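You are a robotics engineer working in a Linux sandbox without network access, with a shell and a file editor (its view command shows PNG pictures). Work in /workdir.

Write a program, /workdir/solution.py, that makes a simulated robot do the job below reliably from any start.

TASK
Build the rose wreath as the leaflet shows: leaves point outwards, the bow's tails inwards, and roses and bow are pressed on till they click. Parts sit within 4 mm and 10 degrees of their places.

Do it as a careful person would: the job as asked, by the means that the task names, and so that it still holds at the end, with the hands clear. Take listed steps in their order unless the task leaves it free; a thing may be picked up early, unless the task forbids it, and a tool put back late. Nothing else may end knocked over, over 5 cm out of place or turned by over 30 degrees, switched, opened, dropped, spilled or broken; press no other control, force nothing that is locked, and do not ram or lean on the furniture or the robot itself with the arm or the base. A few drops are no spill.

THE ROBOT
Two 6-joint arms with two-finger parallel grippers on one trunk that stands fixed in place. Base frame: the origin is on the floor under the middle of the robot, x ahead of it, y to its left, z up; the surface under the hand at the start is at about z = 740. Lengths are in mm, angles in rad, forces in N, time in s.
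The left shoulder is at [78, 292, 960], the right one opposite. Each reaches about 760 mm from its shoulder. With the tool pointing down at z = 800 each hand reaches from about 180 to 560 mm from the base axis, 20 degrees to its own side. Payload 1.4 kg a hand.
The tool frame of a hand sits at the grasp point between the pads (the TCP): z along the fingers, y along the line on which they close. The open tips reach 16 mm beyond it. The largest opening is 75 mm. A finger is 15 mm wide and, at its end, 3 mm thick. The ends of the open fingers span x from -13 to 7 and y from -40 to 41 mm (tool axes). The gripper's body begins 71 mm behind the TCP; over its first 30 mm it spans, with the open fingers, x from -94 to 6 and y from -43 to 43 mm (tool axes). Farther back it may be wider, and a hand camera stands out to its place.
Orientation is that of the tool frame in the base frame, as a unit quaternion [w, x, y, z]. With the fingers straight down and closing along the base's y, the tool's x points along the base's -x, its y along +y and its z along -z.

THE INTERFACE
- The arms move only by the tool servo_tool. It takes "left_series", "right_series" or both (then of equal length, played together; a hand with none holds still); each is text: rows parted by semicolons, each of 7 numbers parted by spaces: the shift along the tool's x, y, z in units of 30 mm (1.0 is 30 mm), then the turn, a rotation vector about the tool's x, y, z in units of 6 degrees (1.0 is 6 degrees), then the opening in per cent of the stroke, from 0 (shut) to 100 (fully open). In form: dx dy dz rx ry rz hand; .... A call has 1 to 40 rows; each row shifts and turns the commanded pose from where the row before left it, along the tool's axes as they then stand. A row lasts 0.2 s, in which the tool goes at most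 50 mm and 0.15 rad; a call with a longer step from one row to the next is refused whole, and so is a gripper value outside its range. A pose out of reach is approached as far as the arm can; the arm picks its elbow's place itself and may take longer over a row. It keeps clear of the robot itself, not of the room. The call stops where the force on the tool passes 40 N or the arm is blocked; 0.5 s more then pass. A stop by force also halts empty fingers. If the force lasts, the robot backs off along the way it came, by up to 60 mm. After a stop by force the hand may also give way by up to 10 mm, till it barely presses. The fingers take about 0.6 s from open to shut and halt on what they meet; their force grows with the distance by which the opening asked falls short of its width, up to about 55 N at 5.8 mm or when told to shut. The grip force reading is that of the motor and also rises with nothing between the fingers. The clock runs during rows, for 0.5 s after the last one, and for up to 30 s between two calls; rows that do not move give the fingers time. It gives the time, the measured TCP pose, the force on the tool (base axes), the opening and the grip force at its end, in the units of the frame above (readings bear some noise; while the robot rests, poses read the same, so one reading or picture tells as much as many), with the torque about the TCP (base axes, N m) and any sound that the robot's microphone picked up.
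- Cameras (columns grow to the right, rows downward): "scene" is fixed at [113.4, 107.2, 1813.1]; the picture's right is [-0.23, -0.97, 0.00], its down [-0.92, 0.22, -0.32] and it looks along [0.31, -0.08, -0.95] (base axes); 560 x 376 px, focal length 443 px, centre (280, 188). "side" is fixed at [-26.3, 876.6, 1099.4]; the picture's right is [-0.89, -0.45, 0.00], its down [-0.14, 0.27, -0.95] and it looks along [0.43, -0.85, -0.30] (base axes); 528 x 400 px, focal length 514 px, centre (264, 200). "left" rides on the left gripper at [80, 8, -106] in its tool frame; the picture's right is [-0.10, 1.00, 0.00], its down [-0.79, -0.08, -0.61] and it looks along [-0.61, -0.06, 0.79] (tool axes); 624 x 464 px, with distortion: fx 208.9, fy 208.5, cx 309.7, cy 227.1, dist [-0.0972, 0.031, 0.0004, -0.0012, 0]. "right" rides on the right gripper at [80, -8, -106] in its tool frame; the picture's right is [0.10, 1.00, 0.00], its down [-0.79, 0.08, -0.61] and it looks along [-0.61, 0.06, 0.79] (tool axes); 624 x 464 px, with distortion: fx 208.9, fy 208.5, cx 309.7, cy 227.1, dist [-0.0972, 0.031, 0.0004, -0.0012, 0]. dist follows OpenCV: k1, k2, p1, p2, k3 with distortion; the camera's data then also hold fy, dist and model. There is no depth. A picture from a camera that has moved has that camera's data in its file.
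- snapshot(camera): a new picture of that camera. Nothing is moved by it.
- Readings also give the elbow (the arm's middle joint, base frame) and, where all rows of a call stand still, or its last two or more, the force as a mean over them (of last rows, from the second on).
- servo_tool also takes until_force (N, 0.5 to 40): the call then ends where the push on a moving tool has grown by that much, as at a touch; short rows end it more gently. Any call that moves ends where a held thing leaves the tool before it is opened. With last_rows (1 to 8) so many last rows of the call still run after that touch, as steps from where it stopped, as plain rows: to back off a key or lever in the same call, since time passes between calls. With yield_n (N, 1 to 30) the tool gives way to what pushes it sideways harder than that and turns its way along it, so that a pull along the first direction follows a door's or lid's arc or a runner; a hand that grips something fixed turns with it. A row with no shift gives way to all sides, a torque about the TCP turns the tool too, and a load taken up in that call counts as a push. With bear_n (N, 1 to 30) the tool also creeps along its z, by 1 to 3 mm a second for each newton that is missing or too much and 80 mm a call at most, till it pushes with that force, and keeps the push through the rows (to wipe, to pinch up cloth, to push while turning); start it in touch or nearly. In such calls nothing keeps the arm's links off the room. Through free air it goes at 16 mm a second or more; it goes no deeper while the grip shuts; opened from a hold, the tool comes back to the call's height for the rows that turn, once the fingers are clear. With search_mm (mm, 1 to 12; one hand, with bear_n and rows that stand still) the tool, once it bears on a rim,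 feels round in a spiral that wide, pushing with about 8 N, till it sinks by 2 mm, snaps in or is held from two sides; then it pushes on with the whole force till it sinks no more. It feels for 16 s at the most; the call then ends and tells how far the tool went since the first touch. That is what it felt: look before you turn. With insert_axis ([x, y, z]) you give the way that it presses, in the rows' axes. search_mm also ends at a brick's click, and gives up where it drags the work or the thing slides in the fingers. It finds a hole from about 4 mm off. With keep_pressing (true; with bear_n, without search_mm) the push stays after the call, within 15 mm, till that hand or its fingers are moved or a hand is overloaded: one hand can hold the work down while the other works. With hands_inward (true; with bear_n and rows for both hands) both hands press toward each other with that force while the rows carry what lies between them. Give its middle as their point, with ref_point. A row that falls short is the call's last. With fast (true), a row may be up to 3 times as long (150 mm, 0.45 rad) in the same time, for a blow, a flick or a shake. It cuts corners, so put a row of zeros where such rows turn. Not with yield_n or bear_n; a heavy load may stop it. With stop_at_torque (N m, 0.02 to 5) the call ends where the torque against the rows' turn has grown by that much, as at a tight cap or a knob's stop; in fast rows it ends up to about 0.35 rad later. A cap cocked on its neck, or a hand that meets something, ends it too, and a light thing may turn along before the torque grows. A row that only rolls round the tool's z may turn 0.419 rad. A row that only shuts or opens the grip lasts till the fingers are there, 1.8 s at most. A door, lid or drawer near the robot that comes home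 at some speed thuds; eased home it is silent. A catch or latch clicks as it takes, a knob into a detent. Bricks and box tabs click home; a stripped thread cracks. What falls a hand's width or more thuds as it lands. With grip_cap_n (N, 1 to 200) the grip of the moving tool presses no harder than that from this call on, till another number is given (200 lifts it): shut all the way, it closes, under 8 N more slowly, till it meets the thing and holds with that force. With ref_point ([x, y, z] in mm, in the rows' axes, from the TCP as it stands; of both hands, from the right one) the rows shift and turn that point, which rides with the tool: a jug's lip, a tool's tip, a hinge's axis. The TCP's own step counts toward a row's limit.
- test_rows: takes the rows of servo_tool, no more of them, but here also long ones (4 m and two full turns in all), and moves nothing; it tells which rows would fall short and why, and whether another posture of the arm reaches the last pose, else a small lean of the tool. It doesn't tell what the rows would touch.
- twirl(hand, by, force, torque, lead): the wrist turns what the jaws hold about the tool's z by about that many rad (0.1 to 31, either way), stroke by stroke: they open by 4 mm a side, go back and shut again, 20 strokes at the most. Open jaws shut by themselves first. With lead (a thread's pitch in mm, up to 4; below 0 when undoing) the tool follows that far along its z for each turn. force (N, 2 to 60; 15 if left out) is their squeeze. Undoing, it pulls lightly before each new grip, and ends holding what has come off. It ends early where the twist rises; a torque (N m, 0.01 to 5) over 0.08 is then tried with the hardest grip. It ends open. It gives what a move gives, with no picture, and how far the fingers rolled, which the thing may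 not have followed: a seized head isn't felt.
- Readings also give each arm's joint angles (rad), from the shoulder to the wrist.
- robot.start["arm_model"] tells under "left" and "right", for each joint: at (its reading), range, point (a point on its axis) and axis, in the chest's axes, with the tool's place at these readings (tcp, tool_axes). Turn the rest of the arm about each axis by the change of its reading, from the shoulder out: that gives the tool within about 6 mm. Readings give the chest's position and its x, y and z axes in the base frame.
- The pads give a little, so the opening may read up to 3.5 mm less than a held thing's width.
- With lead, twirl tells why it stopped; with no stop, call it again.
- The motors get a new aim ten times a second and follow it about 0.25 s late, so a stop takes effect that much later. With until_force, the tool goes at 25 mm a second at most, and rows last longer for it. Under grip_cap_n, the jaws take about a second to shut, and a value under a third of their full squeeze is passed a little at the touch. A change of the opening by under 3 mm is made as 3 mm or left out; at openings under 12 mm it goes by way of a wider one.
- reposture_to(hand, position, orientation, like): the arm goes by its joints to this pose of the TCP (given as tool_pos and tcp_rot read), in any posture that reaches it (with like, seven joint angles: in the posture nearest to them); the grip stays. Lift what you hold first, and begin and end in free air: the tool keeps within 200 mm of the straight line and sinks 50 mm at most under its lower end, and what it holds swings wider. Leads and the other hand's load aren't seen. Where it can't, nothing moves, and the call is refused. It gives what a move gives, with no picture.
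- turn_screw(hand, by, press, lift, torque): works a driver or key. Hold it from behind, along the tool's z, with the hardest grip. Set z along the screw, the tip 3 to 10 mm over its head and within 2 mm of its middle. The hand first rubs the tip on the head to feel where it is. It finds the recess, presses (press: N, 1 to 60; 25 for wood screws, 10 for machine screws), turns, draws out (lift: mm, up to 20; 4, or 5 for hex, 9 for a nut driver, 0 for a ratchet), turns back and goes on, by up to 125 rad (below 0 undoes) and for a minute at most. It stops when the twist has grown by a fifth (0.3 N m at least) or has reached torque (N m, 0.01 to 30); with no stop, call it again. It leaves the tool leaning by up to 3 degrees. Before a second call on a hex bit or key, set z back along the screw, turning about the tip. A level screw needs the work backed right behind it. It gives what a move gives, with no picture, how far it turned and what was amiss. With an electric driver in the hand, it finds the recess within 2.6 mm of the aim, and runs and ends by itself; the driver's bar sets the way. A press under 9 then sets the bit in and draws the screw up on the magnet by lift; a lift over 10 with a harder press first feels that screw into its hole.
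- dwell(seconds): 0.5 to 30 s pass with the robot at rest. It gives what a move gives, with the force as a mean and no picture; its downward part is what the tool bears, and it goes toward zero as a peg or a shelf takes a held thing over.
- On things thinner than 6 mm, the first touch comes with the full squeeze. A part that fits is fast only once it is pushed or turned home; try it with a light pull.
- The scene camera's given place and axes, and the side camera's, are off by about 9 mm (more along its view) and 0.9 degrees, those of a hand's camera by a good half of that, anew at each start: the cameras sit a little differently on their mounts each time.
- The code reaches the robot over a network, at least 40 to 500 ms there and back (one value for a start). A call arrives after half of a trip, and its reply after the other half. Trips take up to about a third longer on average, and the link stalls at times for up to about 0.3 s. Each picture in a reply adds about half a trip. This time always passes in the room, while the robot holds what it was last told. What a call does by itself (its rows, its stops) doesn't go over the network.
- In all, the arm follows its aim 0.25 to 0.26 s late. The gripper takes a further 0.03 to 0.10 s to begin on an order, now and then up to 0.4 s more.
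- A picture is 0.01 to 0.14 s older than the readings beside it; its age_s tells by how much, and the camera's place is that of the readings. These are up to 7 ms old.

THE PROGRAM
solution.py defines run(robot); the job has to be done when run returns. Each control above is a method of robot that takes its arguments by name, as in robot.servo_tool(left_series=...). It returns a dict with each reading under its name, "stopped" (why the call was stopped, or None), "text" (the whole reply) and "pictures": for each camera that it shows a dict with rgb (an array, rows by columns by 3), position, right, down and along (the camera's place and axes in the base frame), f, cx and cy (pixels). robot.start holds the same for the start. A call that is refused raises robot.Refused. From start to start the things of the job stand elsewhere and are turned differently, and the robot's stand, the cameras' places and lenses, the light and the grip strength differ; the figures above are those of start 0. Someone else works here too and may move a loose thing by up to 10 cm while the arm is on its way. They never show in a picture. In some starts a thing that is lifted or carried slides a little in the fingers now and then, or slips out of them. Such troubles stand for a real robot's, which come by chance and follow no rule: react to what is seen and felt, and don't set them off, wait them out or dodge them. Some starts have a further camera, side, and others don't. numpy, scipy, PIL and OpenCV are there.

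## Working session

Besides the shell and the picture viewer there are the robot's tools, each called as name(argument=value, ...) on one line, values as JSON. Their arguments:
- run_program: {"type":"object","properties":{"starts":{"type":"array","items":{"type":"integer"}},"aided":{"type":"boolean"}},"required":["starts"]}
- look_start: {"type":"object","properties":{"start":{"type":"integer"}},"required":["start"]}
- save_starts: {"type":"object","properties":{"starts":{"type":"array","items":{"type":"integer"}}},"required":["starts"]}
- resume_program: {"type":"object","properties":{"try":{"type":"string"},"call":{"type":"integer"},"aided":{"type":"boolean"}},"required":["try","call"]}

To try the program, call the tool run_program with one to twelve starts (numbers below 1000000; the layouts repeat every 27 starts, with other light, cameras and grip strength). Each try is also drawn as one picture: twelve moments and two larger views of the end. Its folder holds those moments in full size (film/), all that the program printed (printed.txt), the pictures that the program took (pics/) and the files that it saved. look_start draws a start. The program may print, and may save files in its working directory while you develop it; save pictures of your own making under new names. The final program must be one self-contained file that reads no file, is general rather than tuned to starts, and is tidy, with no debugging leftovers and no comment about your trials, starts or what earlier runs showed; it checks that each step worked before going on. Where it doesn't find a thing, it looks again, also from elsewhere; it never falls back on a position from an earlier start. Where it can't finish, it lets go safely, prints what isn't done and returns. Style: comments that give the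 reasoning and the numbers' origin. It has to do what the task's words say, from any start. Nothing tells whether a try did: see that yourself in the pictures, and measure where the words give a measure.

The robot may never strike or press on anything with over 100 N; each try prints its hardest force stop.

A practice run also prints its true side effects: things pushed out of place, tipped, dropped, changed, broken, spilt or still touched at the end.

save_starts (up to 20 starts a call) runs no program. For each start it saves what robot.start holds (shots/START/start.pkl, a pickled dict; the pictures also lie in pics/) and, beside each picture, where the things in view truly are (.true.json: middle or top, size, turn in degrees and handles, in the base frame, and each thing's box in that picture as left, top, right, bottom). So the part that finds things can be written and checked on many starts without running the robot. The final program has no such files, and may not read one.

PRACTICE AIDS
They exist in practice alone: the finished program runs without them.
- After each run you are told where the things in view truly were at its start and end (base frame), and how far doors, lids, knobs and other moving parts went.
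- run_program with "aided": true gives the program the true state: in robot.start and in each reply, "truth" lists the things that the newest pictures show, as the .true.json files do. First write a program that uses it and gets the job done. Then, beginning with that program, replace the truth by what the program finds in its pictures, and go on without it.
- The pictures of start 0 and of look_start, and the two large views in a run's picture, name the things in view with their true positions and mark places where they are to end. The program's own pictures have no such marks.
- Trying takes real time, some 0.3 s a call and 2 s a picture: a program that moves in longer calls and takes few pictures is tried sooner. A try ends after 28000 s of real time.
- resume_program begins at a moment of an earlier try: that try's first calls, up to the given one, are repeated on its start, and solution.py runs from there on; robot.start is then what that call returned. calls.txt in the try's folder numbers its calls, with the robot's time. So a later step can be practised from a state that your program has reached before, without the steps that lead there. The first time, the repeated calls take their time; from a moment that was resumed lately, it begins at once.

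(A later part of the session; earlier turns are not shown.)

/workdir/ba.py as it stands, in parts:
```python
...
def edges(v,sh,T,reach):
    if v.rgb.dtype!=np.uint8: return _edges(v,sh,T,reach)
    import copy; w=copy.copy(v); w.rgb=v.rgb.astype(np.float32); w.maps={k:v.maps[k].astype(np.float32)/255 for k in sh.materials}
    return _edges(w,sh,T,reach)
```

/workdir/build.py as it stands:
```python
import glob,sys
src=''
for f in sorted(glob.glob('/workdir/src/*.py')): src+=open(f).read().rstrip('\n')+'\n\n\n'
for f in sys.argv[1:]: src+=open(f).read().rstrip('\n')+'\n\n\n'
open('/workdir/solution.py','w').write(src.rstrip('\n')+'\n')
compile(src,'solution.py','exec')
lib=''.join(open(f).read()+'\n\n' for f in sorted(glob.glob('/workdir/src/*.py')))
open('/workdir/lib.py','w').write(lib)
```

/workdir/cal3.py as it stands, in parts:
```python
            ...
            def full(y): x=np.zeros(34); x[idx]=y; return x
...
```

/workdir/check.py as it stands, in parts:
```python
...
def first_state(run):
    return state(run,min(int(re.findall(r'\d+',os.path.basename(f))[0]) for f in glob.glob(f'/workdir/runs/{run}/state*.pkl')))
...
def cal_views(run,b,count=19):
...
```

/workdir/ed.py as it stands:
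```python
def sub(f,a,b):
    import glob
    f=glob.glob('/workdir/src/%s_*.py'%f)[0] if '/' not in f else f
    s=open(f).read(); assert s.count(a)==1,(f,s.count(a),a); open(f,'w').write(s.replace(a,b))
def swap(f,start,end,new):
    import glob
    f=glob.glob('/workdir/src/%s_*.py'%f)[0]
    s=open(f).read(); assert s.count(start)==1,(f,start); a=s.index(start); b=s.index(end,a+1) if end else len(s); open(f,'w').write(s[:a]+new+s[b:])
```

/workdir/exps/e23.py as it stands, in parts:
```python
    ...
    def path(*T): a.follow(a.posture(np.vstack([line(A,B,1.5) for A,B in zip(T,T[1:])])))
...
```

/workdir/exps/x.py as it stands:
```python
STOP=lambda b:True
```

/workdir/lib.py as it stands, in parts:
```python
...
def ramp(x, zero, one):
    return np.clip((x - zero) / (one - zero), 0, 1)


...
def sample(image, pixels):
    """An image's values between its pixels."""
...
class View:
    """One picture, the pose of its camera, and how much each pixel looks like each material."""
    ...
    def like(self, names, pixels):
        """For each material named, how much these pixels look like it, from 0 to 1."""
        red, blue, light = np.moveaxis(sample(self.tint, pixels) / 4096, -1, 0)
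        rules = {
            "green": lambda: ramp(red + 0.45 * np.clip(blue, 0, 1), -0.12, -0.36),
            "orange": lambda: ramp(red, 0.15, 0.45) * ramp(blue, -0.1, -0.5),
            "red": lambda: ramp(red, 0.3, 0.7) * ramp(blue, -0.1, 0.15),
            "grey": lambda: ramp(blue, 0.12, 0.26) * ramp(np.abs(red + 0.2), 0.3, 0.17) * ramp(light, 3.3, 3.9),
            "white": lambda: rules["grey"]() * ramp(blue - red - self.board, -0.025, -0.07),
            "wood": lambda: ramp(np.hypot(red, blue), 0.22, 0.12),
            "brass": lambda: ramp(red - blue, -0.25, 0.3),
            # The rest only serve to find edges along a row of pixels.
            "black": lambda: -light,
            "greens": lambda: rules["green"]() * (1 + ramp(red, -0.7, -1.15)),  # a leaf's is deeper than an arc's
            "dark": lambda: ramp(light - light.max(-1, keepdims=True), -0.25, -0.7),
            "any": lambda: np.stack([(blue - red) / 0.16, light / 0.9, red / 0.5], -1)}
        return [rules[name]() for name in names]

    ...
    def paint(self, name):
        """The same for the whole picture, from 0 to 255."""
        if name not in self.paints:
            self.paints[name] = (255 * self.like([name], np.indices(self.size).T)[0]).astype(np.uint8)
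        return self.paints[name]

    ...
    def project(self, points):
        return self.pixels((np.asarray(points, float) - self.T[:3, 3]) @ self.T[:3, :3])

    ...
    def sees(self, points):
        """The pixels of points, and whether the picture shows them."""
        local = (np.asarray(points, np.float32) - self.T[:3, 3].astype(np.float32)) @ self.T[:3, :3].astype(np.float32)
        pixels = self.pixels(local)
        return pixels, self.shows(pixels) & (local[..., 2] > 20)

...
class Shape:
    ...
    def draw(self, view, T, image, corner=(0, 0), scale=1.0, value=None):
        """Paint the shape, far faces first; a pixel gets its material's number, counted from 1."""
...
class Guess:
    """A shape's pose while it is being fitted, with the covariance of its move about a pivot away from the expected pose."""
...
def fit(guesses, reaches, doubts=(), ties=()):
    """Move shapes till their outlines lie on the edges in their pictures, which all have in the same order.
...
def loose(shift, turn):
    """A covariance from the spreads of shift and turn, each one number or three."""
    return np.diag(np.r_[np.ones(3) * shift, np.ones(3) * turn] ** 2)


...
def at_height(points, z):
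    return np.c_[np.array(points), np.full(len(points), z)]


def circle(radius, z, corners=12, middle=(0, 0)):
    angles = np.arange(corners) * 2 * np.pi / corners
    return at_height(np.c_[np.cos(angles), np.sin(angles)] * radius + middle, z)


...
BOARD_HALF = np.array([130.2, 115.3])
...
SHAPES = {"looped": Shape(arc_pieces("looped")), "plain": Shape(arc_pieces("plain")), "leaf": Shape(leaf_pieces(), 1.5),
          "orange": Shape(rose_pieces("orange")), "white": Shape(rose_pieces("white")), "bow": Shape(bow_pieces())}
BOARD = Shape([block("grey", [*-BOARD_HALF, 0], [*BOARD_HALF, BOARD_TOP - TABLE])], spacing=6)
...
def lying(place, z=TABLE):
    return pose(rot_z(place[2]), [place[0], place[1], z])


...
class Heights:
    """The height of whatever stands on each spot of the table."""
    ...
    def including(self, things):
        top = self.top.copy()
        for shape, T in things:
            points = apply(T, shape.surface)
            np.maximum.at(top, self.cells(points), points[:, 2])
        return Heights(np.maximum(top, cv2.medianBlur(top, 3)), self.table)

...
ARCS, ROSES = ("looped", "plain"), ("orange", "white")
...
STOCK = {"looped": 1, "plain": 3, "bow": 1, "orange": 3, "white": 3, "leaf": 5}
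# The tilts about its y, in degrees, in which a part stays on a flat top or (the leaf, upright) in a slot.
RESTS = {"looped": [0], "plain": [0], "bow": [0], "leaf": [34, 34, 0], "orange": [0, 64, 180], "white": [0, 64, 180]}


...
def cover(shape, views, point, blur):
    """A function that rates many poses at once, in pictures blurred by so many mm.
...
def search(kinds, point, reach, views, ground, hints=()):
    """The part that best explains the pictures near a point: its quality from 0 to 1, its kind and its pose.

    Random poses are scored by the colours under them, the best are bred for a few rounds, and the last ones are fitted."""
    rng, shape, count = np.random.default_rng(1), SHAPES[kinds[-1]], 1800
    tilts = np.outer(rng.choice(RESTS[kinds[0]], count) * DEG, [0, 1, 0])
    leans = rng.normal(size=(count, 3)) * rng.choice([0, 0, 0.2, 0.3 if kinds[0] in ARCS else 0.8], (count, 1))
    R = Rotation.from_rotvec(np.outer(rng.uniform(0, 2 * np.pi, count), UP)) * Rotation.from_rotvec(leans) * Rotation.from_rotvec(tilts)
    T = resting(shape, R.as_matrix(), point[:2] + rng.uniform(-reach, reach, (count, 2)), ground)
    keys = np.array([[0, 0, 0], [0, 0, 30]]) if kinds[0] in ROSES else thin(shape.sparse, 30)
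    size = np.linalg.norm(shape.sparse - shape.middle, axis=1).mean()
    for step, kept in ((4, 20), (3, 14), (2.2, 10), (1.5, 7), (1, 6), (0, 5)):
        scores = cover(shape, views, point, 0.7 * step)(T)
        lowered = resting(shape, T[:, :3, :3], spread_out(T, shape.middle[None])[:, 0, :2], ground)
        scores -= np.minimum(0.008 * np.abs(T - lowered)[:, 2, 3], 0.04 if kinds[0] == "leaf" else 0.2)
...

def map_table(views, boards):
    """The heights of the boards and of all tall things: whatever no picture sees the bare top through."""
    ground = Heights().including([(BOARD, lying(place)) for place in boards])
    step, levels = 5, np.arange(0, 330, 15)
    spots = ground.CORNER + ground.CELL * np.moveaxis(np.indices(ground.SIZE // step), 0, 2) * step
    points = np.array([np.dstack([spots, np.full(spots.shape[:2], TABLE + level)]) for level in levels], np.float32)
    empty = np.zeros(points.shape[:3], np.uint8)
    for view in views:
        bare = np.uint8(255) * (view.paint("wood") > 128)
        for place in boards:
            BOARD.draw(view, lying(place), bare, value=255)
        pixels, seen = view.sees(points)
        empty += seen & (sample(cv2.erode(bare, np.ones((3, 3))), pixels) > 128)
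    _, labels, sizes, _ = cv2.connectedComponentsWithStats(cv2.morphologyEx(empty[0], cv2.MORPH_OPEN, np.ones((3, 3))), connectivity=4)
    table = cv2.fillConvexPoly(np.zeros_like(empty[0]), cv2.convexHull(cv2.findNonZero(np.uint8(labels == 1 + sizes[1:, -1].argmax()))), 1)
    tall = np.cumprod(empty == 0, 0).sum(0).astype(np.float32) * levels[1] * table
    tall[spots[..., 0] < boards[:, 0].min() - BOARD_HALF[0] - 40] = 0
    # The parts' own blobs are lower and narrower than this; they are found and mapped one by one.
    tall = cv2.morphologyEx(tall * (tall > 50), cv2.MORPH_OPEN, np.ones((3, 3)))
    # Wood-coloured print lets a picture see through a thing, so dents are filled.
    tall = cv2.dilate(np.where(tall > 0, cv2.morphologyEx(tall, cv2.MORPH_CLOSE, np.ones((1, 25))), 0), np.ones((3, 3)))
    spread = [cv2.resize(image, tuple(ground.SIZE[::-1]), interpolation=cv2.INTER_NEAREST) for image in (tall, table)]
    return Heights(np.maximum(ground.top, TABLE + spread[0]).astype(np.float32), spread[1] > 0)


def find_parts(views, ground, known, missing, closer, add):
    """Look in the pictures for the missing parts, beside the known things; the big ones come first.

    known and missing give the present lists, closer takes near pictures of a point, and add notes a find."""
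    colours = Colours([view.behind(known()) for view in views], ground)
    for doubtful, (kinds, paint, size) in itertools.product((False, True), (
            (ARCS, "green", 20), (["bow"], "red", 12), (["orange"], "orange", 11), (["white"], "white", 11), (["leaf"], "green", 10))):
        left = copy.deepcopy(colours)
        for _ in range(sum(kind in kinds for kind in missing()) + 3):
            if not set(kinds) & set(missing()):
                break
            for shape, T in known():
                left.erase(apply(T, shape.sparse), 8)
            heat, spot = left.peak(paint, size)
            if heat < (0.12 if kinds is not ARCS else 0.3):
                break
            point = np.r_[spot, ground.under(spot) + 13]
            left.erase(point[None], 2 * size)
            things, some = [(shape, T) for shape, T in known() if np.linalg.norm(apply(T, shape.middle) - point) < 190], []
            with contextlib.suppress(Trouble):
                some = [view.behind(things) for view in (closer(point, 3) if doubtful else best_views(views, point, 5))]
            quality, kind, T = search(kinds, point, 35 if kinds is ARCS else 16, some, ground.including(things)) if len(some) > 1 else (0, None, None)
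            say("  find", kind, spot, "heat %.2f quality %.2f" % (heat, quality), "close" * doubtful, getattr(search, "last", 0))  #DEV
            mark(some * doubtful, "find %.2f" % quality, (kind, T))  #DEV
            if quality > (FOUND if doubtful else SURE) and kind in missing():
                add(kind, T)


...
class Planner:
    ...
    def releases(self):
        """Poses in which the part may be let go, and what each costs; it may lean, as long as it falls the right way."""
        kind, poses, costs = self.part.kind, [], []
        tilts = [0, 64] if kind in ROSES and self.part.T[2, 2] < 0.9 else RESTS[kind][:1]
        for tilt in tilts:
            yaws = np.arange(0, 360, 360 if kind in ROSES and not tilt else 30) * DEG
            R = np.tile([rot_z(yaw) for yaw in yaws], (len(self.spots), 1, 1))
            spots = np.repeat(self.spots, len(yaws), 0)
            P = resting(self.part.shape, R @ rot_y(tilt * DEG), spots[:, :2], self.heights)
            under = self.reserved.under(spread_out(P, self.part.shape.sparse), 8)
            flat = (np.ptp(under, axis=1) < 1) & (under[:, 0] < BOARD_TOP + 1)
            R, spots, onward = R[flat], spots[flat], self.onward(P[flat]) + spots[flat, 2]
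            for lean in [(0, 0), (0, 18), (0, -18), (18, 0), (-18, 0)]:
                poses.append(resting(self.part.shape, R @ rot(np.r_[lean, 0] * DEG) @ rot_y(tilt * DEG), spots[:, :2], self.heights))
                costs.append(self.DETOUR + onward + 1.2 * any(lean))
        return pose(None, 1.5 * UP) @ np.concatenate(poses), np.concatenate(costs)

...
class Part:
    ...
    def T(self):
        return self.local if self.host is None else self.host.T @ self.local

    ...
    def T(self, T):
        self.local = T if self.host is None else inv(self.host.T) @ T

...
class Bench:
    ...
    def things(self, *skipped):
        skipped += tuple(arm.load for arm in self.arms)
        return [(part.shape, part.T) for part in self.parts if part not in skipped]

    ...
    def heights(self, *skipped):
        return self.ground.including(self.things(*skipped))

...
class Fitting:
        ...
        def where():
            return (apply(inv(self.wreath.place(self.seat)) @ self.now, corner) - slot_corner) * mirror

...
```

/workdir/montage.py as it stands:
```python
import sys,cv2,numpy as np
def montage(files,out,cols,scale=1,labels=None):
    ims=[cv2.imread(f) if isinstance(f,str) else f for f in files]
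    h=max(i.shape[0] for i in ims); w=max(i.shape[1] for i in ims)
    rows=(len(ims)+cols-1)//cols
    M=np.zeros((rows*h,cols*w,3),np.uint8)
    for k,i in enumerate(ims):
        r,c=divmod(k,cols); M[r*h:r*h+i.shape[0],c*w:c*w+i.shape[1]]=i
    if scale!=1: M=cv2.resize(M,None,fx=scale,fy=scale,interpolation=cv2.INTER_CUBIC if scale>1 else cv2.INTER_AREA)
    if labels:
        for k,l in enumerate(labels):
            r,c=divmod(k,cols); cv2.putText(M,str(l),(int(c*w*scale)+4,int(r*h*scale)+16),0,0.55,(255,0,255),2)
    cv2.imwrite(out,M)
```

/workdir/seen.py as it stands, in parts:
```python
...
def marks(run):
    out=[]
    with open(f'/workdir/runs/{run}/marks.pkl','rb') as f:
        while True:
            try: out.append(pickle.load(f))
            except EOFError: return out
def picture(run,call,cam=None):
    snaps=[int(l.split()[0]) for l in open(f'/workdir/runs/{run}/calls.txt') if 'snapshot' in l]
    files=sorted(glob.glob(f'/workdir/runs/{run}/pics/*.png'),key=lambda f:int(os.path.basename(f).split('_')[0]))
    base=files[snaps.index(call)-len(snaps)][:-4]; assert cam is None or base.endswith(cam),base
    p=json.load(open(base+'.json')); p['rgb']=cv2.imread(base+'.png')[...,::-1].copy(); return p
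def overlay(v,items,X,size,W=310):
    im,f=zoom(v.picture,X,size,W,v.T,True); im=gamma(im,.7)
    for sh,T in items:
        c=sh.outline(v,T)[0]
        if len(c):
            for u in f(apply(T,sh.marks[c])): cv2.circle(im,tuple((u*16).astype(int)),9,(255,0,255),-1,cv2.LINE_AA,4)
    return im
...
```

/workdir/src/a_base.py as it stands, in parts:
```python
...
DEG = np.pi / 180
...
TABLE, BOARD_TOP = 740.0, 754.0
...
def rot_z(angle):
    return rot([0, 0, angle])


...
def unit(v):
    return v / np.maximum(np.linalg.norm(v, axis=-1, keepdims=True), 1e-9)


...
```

```bash
cd /workdir && export OMP_NUM_THREADS=1 && cat > tmp/e.py <<'EOF'
from ed import *
swap('fa','def map_table(','def find_parts(','''def table_top(views, boards, spots):
    """Which of some spots lie within the table's edges.  The floor may look much like it, but not just like it."""
    points, votes, weights = np.dstack([spots, np.full(spots.shape[:2], TABLE)]), 0, 0.05
    for view in views:
        pixels, seen = view.sees(points)
        weight = seen * unit(view.T[:3, 3] - points)[..., 2] ** 2
        votes, weights = votes + weight * view.like(["table"], pixels)[0], weights + weight
    bare = np.uint8(votes / weights > 0.65)
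    for place in boards:
        bare |= (np.abs((spots - place[:2]) @ rot_z(place[2])[:2, :2]) < BOARD_HALF + 5).all(2)
    _, labels, sizes, _ = cv2.connectedComponentsWithStats(cv2.morphologyEx(bare, cv2.MORPH_OPEN, np.ones((3, 3))), connectivity=4)
    return cv2.fillConvexPoly(0 * bare, cv2.convexHull(cv2.findNonZero(np.uint8(labels == 1 + sizes[1:, -1].argmax()))), 1)


def map_table(views, boards):
    """The heights of the boards and of all tall things: whatever no picture sees the bare top through."""
    ground = Heights().including([(BOARD, lying(place)) for place in boards])
    step, levels = 5, np.arange(0, 330, 15)
    spots = ground.CORNER + ground.CELL * np.moveaxis(np.indices(ground.SIZE // step), 0, 2) * step
    points = np.array([np.dstack([spots, np.full(spots.shape[:2], TABLE + level)]) for level in levels], np.float32)
    empty, table = np.zeros(points.shape[:3], np.uint8), table_top(views, boards, spots)
    for view in views:
        bare = np.uint8(255) * (view.paint("wood") > 128)
        for place in boards:
            BOARD.draw(view, lying(place), bare, value=255)
        pixels, seen = view.sees(points)
        empty += seen & (sample(cv2.erode(bare, np.ones((3, 3))), pixels) > 128)
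    tall = np.cumprod(empty == 0, 0).sum(0).astype(np.float32) * levels[1] * table
    tall[spots[..., 0] < boards[:, 0].min() - BOARD_HALF[0] - 40] = 0
    # The parts' own blobs are lower and narrower than this; they are found and mapped one by one.
    tall = cv2.morphologyEx(tall * (tall > 50), cv2.MORPH_OPEN, np.ones((3, 3)))
    # Wood-coloured print lets a picture see through a thing, so dents are filled.
    tall = cv2.dilate(np.where(tall > 0, cv2.morphologyEx(tall, cv2.MORPH_CLOSE, np.ones((1, 25))), 0), np.ones((3, 3)))
    spread = [cv2.resize(image, tuple(ground.SIZE[::-1]), interpolation=cv2.INTER_NEAREST) for image in (tall, table)]
    return Heights(np.maximum(ground.top, TABLE + spread[0]).astype(np.float32), spread[1] > 0)


''')
sub('c','''            "brass": lambda''','''            "table": lambda: ramp(np.hypot(red, blue), 0.16, 0.08),  # the same, for its sunny and shady parts alike, but strictly
            "brass": lambda''')
EOF
python3 -c "import sys; sys.path.insert(0,'.'); exec(open('tmp/e.py').read())" && python3 build.py exps/dev.py exps/x.py && cat > tmp/t.py <<'EOF'
from check import *
ims=[]
for run in ('049_start8','049_start10','049_start4','049_start6','049_start2','049_start7'):
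    b=first_state(run); views=cal_views(run,b)
    g=map_table(views,b.bench.calibration.boards)
    im=np.dstack([g.table*90,np.clip((g.top-740)*6,0,255),np.clip((g.top-740),0,255)]).astype(np.uint8)
    s=int(run.split('start')[1])
    for t in truth.things(s):
        c=((np.array(t['centre'][:2])-g.CORNER)/2).astype(int); cv2.circle(im,(int(c[1]),int(c[0])),4,(255,255,255),-1)
    ims.append(cv2.resize(im[::-1,::-1],None,fx=.57,fy=.57))
    xs=np.flatnonzero(g.table.any(1))*2+60; ys=np.flatnonzero(g.table.any(0))*2-820
    print(run,xs[[0,-1]],ys[[0,-1]],b.bench.calibration.boards.round(2).tolist())
cv2.imwrite('tmp/a.png',np.vstack([np.hstack(ims[:3]),np.hstack(ims[3:])]))
EOF
cp tmp/t.py t_.py && python3 t_.py
```

```text
049_start8 [170 958] [-820  578] [[381.7, 207.48, 0.06], [392.24, -309.63, -0.03]]
049_start10 [180 958] [-820  678] [[369.78, 335.7, 0.04], [376.75, -215.28, -0.01]]
049_start4 [320 958] [-820  588] [[527.74, 290.78, 0.13], [524.33, -313.08, -0.01]]
049_start6 [270 958] [-820  728] [[490.69, 434.39, -0.29], [477.54, -167.27, -0.02]]
049_start2 [270 958] [-820  698] [[481.05, 384.57, -0.29], [486.16, -205.89, 0.01]]
049_start7 [290 958] [-820  688] [[516.06, 359.52, -0.01], [493.45, -223.81, 0.04]]
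```

View /workdir/tmp/a.png

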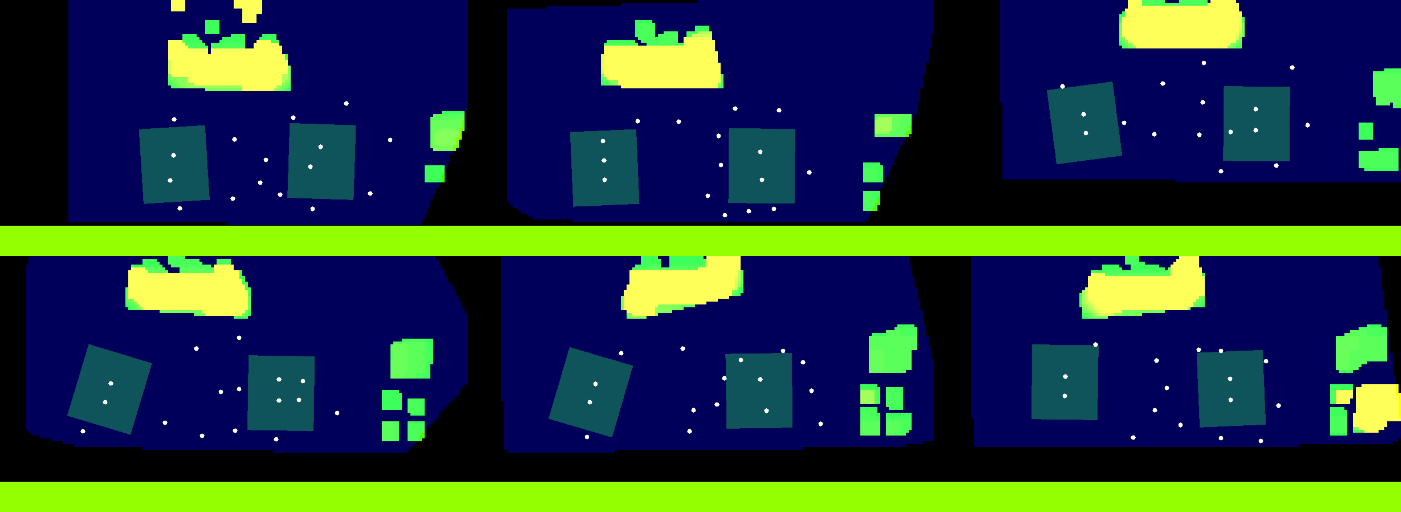

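```bash
cd /workdir && export OMP_NUM_THREADS=1 && cat > tmp/e.py <<'EOF'
from ed import *
sub('fa','''    return cv2.fillConvexPoly(0 * bare, cv2.convexHull(cv2.findNonZero(np.uint8(labels == 1 + sizes[1:, -1].argmax()))), 1)
''','''    corners = cv2.boxPoints(cv2.minAreaRect(cv2.findNonZero(np.uint8(labels == 1 + sizes[1:, -1].argmax()))))
    return cv2.fillConvexPoly(0 * bare, corners.round().astype(int), 1)
''')
EOF
python3 -c "import sys; sys.path.insert(0,'.'); exec(open('tmp/e.py').read())" && python3 build.py exps/dev.py exps/x.py && python3 t_.py
```

```text
049_start8 [170 958] [-820  578] [[381.7, 207.48, 0.06], [392.24, -309.63, -0.03]]
049_start10 [180 958] [-820  678] [[369.78, 335.7, 0.04], [376.75, -215.28, -0.01]]
049_start4 [320 958] [-820  588] [[527.74, 290.78, 0.13], [524.33, -313.08, -0.01]]
049_start6 [270 958] [-820  728] [[490.69, 434.39, -0.29], [477.54, -167.27, -0.02]]
049_start2 [270 958] [-820  698] [[481.05, 384.57, -0.29], [486.16, -205.89, 0.01]]
049_start7 [290 958] [-820  688] [[516.06, 359.52, -0.01], [493.45, -223.81, 0.04]]
```

View /workdir/tmp/a.png

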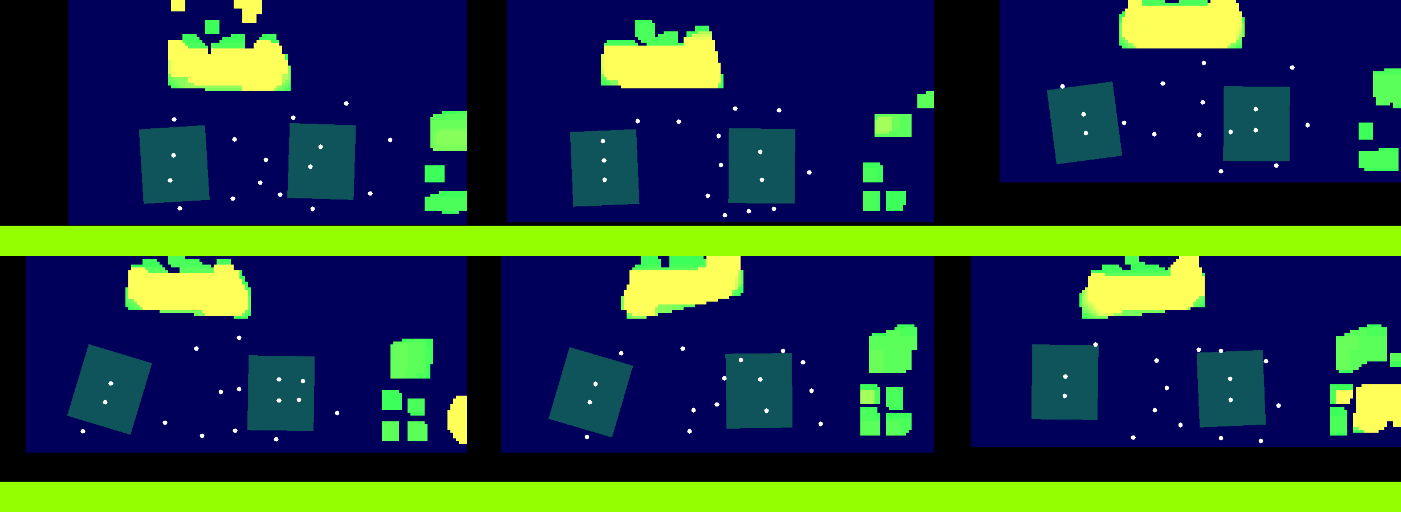

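```bash
cd /workdir && export OMP_NUM_THREADS=1 && cat truth.py && cat > t_.py <<'EOF'
import truth,re,collections
for kind in ('leaf s','rose','bow','arc'):
    L=[]
    for s in range(27):
        for t in truth.things(s):
            if re.search(kind,t['name']) and not re.search('leaflet|board',t['name']): L.append((round(t['tilt']),s))
    c=collections.defaultdict(list)
    for a,s in L: c[a//4*4].append(s)
    print(kind,{k:(v if len(v)<8 else len(v)) for k,v in sorted(c.items())})
EOF
python3 t_.py
```

```text
import json,glob,sys
def things(s):
    out=[]
    for f in sorted(glob.glob(f'/workdir/shots/{s}/pics/000_*.true.json')):
        for t in json.load(open(f))['things']:
            if not any(t['name']==o['name'] and t['centre']==o['centre'] for o in out): out.append(t)
    return out
if __name__=='__main__':
    for s in map(int,sys.argv[1:]):
        print(s)
        for t in sorted(things(s),key=lambda t:t['name']): print('  ',t['name'],t['centre'],t['yaw'],t['tilt'],{k:v for k,v in t.items() if k not in('name','centre','yaw','tilt','box','size','foot_top_z')} or '')
leaf s {0: 26, 4: [7, 8], 16: 8, 32: 93, 36: [26], 60: [2, 10, 10, 21], 64: [24]}
rose {0: 145, 4: [16, 18, 24], 8: [11, 20], 60: [8], 64: [7], 180: 10}
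bow {0: 13, 4: [1, 2, 14, 19], 8: [8, 12, 21], 24: [16], 28: [11], 32: [4, 24], 36: [25, 26], 40: [15]}
arc {0: 93, 8: [0, 2, 8, 20, 21, 22, 26], 12: [7], 16: [5, 13], 20: [14, 18], 24: [19], 28: [1, 4]}
```

```bash
cd /workdir && export OMP_NUM_THREADS=1 && python3 truth.py 2 10 | grep -E "leaf s" && grep -E "find leaf|find white" runs/049_start2/log.txt runs/049_start10/log.txt | cut -c1-170 | grep -v "quality 0.[678]" | head -40
```

```text
   leaf sprig [531.0, -84.0, 750.0] -19.0 62 
   leaf sprig [527.0, -210.0, 759.0] 0.0 3 
   leaf sprig [627.0, -289.0, 749.0] 174.0 18 
   leaf sprig [419.0, 24.0, 742.0] 21.0 34 
   leaf sprig [370.0, -422.0, 742.0] -47.0 34 
   leaf sprig [354.0, -381.0, 742.0] 138.0 34 
   leaf sprig [427.0, -210.0, 759.0] 0.0 3 
   leaf sprig [218.0, -169.0, 750.0] -8.0 62 
   leaf sprig [578.0, -121.0, 742.0] -54.0 34 
   leaf sprig [227.0, -258.0, 750.0] 64.0 62 
runs/049_start2/log.txt:  39   find white [ 600 -355] heat 0.65 quality 0.57  [(0.57, 'w', 4), (0.38, 'w', 120), (0.5, 'w', 15), (0.3, 'w', 165), (0.34, 'w', 61)]
runs/049_start2/log.txt:  39   find white [ 220 -270] heat 0.64 quality 0.01  [(0.0, 'w', 63), (0.01, 'w', 101), (0.0, 'w', 167), (0.0, 'w', 24), (0.0, 'w', 136)]
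runs/049_start2/log.txt:  39   find white [480 690] heat 0.63 quality 0.22  [(0.16, 'w', 69), (0.13, 'w', 10), (0.18, 'w', 114), (0.22, 'w', 174), (0.2, 'w', 140)]
runs/049_start2/log.txt:  39   find white [205  25] heat 0.63 quality 0.13  [(0.13, 'w', 51), (0.1, 'w', 118), (0.11, 'w', 155), (0.12, 'w', 6), (0.12, 'w', 81)]
runs/049_start2/log.txt:  39   find leaf [535 -65] heat 0.44 quality 0.32  [(0.32, 'l', 121), (0.26, 'l', 83), (0.18, 'l', 41), (0.25, 'l', 8), (0.23, 'l', 129)]
runs/049_start2/log.txt:  39   find leaf [ 500 -700] heat 0.21 quality 0.50  [(0.48, 'l', 32), (0.5, 'l', 46), (0.4, 'l', 9), (0.44, 'l', 9)]
runs/049_start2/log.txt:  39   find leaf [610 320] heat 0.18 quality 0.11  [(0.0, 'l', 8), (0.0, 'l', 147), (0.0, 'l', 42), (0.11, 'l', 11), (0.0, 'l', 83)]
runs/049_start2/log.txt:  39   find leaf [600  55] heat 0.17 quality 0.00  [(0.0, 'l', 97), (0.0, 'l', 63), (0.0, 'l', 22), (0.0, 'l', 102), (0.0, 'l', 135)]
runs/049_start2/log.txt:  53   find leaf [535 -65] heat 0.44 quality 0.27 close [(0.23, 'l', 67), (0.27, 'l', 128), (0.23, 'l', 49), (0.22, 'l', 98), (0.2, 'l', 59)]
runs/049_start2/log.txt:  63   find leaf [ 500 -700] heat 0.21 quality 0.31 close [(0.26, 'l', 33), (0.26, 'l', 99), (0.26, 'l', 28), (0.31, 'l', 13)]
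runs/049_start2/log.txt:  70   find leaf [610 320] heat 0.18 quality 0.18 close [(0.18, 'l', 25), (0.12, 'l', 60), (0.12, 'l', 23), (0.14, 'l', 141), (0.17, 'l', 86)]
runs/049_start2/log.txt:  76   find leaf [600  55] heat 0.17 quality 0.00 close [(0.0, 'l', 17), (0.0, 'l', 57), (0.0, 'l', 24), (0.0, 'l', 111), (0.0, 'l', 156)]
runs/049_start2/log.txt:  97   find leaf [535 -65] heat 0.33 quality 0.59  [(0.59, 'l', 64)]
runs/049_start2/log.txt: 103   find leaf [535 -65] heat 0.33 quality 0.40 close [(0.4, 'l', 115), (0.29, 'l', 97), (0.28, 'l', 130)]
runs/049_start2/log.txt: 113   find leaf [ 500 -700] heat 0.14 quality 0.37 close [(0.37, 'l', 12), (0.37, 'l', 46), (0.33, 'l', 45)]
runs/049_start2/log.txt: 132   find leaf [ 500 -700] heat 0.14 quality 0.48  [(0.4, 'l', 30), (0.42, 'l', 73), (0.48, 'l', 15), (0.42, 'l', 49), (0.39, 'l', 79)]
runs/049_start2/log.txt: 138   find leaf [540 -65] heat 0.34 quality 0.46 close [(0.46, 'l', 61)]
runs/049_start2/log.txt: 148   find leaf [ 500 -700] heat 0.14 quality 0.40 close [(0.4, 'l', 102), (0.31, 'l', 40), (0.33, 'l', 44), (0.29, 'l', 13), (0.35, 'l', 10)]
runs/049_start10/log.txt:  39   find white [380 -80] heat 0.54 quality 0.56  [(0.56, 'w', 2), (0.38, 'w', 150), (0.38, 'w', 43), (0.36, 'w', 82), (0.39, 'w', 172)]
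runs/049_start10/log.txt:  39   find white [485 -70] heat 0.54 quality 0.53  [(0.42, 'w', 27), (0.36, 'w', 146), (0.53, 'w', 1), (0.3, 'w', 71), (0.38, 'w', 98)]
runs/049_start10/log.txt:  39   find white [415 700] heat 0.47 quality 0.22  [(0.19, 'w', 126), (0.1, 'w', 73), (0.14, 'w', 12), (0.22, 'w', 46), (0.18, 'w', 175)]
runs/049_start10/log.txt:  39   find white [ 575 -285] heat 0.46 quality 0.47  [(0.29, 'w', 67), (0.33, 'w', 151), (0.33, 'w', 116), (0.47, 'w', 6), (0.35, 'w', 29)]
runs/049_start10/log.txt:  39   find white [450 690] heat 0.41 quality 0.20  [(0.09, 'w', 56), (0.18, 'w', 29), (0.16, 'w', 91), (0.2, 'w', 156), (0.18, 'w', 126)]
runs/049_start10/log.txt:  39   find white [385 680] heat 0.38 quality 0.23  [(0.19, 'w', 99), (0.15, 'w', 6), (0.19, 'w', 136), (0.15, 'w', 56), (0.23, 'w', 172)]
runs/049_start10/log.txt:  39   find leaf [ 360 -700] heat 0.73 quality 0.48  [(0.43, 'l', 49), (0.45, 'l', 31), (0.45, 'l', 71), (0.48, 'l', 8)]
runs/049_start10/log.txt:  39   find leaf [ 325 -685] heat 0.63 quality 0.39  [(0.39, 'l', 111)]
runs/049_start10/log.txt:  39   find leaf [ 580 -125] heat 0.37 quality 0.41  [(0.41, 'l', 37), (0.31, 'l', 155), (0.26, 'l', 153), (0.28, 'l', 43)]
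runs/049_start10/log.txt:  39   find leaf [ 210 -185] heat 0.36 quality 0.35  [(0.35, 'l', 65), (0.19, 'l', 88), (0.21, 'l', 125), (0.23, 'l', 8), (0.27, 'l', 174)]
runs/049_start10/log.txt:  39   find leaf [505 380] heat 0.29 quality 0.00  [(0.0, 'l', 164), (0.0, 'l', 129), (0.0, 'l', 11), (0.0, 'l', 47), (0.0, 'l', 158)]
runs/049_start10/log.txt:  39   find leaf [ 360 -675] heat 0.25 quality 0.39  [(0.39, 'l', 19), (0.39, 'l', 62), (0.35, 'l', 27), (0.38, 'l', 65), (0.32, 'l', 99)]
runs/049_start10/log.txt:  60   find white [415 700] heat 0.47 quality 0.00 close [(0.0, 'w', 59), (0.0, 'w', 103), (0.0, 'w', 144), (0.0, 'w', 11), (0.0, 'w', 174)]
runs/049_start10/log.txt:  81   find leaf [ 360 -700] heat 0.73 quality 0.36 close [(0.36, 'l', 71), (0.28, 'l', 129), (0.27, 'l', 157), (0.33, 'l', 101), (0.23, 'l', 38)
runs/049_start10/log.txt:  87   find leaf [ 325 -685] heat 0.63 quality 0.25 close [(0.2, 'l', 55), (0.15, 'l', 116), (0.25, 'l', 74), (0.23, 'l', 5)]
runs/049_start10/log.txt: 105   find leaf [ 210 -185] heat 0.36 quality 0.39 close [(0.22, 'l', 67), (0.39, 'l', 61)]
runs/049_start10/log.txt: 113   find leaf [505 380] heat 0.29 quality 0.12 close [(0.12, 'l', 19), (0.0, 'l', 58), (0.05, 'l', 116), (0.0, 'l', 147), (0.0, 'l', 29)]
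runs/049_start10/log.txt: 120   find leaf [ 360 -675] heat 0.25 quality 0.25 close [(0.25, 'l', 158), (0.24, 'l', 80), (0.2, 'l', 51), (0.24, 'l', 82), (0.22, 'l', 6)]
runs/049_start10/log.txt: 139   find leaf [855  70] heat 0.27 quality 0.29  [(0.25, 'l', 71), (0.28, 'l', 100), (0.29, 'l', 5), (0.17, 'l', 38), (0.25, 'l', 105)]
runs/049_start10/log.txt: 139   find leaf [ 210 -260] heat 0.19 quality 0.24  [(0.24, 'l', 82), (0.23, 'l', 78)]
runs/049_start10/log.txt: 148   find leaf [ 350 -700] heat 0.62 quality 0.36 close [(0.3, 'l', 61), (0.32, 'l', 95), (0.36, 'l', 22), (0.3, 'l', 79), (0.31, 'l', 11)]
runs/049_start10/log.txt: 154   find leaf [ 325 -680] heat 0.52 quality 0.27 close [(0.25, 'l', 76), (0.22, 'l', 112), (0.27, 'l', 161), (0.24, 'l', 84)]
```

```bash
cd /workdir && export OMP_NUM_THREADS=1 && cat > tmp/e.py <<'EOF'
from ed import *
sub('fa','''# The tilts about its y, in degrees, in which a part stays on a flat top or (the leaf, upright) in a slot.
RESTS = {"looped": [0], "plain": [0], "bow": [0], "leaf": [34, 34, 0], "orange": [0, 64, 180], "white": [0, 64, 180]}
''','''# The tilts, in degrees about its x and y, in which a part stays on a flat top or (the leaf, upright) in a slot.
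RESTS = {"looped": [(0, 0)], "plain": [(0, 0)], "bow": [(0, 0)], "leaf": [(0, 34), (0, 34), (0, 0), (61, 1), (-61, 1)],
         **dict.fromkeys(ROSES, [(0, 0), (0, 64), (0, 180)])}
''')
sub('fa','''rng, shape, count = np.random.default_rng(1), SHAPES[kinds[-1]], 1800
    tilts = np.outer(rng.choice(RESTS[kinds[0]], count) * DEG, [0, 1, 0])
''','''rng, shape, count = np.random.default_rng(1), SHAPES[kinds[-1]], 2400
    tilts = at_height(rng.choice(RESTS[kinds[0]], count) * DEG, 0)
''')
sub('g','''RESTS[kind][:1]''','''[RESTS[kind][0][1]]''')
EOF
python3 -c "import sys; sys.path.insert(0,'.'); exec(open('tmp/e.py').read())" && python3 build.py exps/dev.py exps/x.py && cat > t_.py <<'EOF'
from check import *
ims=[]
for run,calls,pt in (('049_start10',(95,105),[210,-185,755]),('049_start2',(40,53),[535,-68,755]),('049_start2',(98,103),[535,-68,755]),('049_start2',(133,138),[535,-68,755])):
    b=first_state(run); b.bench.ground=map_table(cal_views(run,b),b.bench.calibration.boards)
    ms={l['call']:l for l in marks(run) if calls[0]<=l['call']<=calls[1]}
    ms=list(ms.values())[-3:]
    views=[]
    for l in ms:
        v=View(picture(run,l['call'],l['cam']),l['T'],*b.bench.tints[l['cam']]); v.hidden=cv2.imdecode(l['hidden'],0); views.append(v)
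    q,k,T=search(['leaf'],np.array(pt,float),16,views,b.bench.heights())
    g=Guess(SHAPES['leaf'],T,loose(1,.01),views); fit([g],(2,))
    print(run,[l['call'] for l in ms],round(q,2),search.last,g.met.round(),g.shown.round(),[round(float(cover(g.shape,[v],g.pivot,0)(T[None])[0]),2) for v in views])
    ims+=[overlay(v,[(SHAPES['leaf'],T)],g.pivot,90,235) for v in views]
montage(ims,'tmp/a.png',6)
EOF
python3 t_.py
```

```text
049_start10 [97, 101, 105] 0.41 [(0.41, 'l', 61), (0.23, 'l', 149), (0.23, 'l', 72), (0.22, 'l', 63), (0.17, 'l', 109)] [210. 165.  55.] [277. 355. 218.] [0.61, 0.31, 0.08]
049_start2 [49, 51, 53] 0.49 [(0.49, 'l', 59), (0.34, 'l', 55)] [188. 156. 101.] [329. 370. 301.] [0.76, 0.33, 0.59]
049_start2 [99, 101, 103] 0.62 [(0.62, 'l', 62)] [153. 211. 105.] [328. 375. 255.] [0.51, 0.35, 0.86]
049_start2 [134, 136, 138] 0.34 [(0.34, 'l', 53)] [121. 138.  21.] [352. 403. 276.] [0.45, 0.55, 0.24]
```

View /workdir/tmp/a.png

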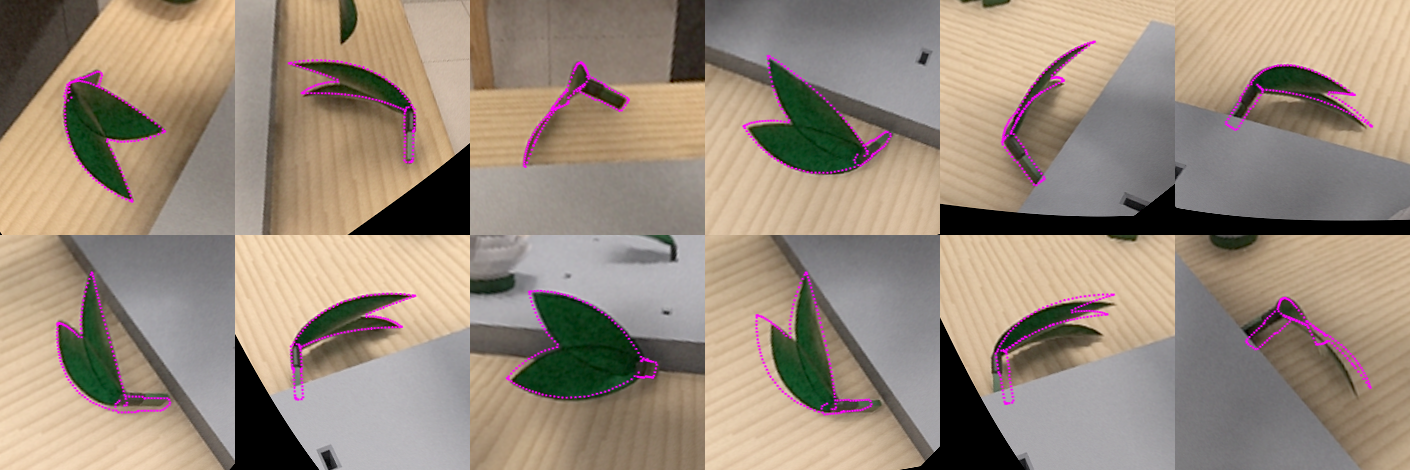

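```bash
cd /workdir && export OMP_NUM_THREADS=1 && cat > t_.py <<'EOF'
from check import *
rows=[[],[],[],[]]
for run,calls,pt in (('049_start10',(95,105),[210,-185,755]),('049_start2',(133,138),[535,-68,755])):
    b=first_state(run)
    ms={l['call']:l for l in marks(run) if calls[0]<=l['call']<=calls[1]}
    for l in list(ms.values())[-3:]:
        v=View(picture(run,l['call'],l['cam']),l['T'],*b.bench.tints[l['cam']])
        c=v.project(np.array(pt,float)); px=(np.indices((234,234)).T-117)*.42+c
        r,bl,li=np.moveaxis(sample(v.tint,px)/4096,-1,0)
        L=v.tint[...,2].astype(np.float32)/4096
        env=sample(cv2.morphologyEx(L,cv2.MORPH_CLOSE,np.ones((15,15))),px)
        g=ramp(r+.45*np.clip(bl,0,1),-.12,-.36)
        g2=ramp(r+.45*np.clip(bl,0,1)-0.25*np.clip(env-li-0.3,0,.8)*ramp(r+bl,0.1,-0.0),-.12,-.36)
        rows[0].append(sample(v.rgb,px)[...,::-1]); rows[1].append(np.dstack([g]*3)*255); rows[2].append(np.dstack([g2]*3)*255)
        rows[3].append(np.dstack([128+300*bl,np.clip(env-li,0,2)*128,128+300*r]))
cv2.imwrite('tmp/a.png',np.clip(np.vstack([np.hstack(r) for r in rows]),0,255).astype(np.uint8))
EOF
python3 t_.py
```

```text
(no output)
```

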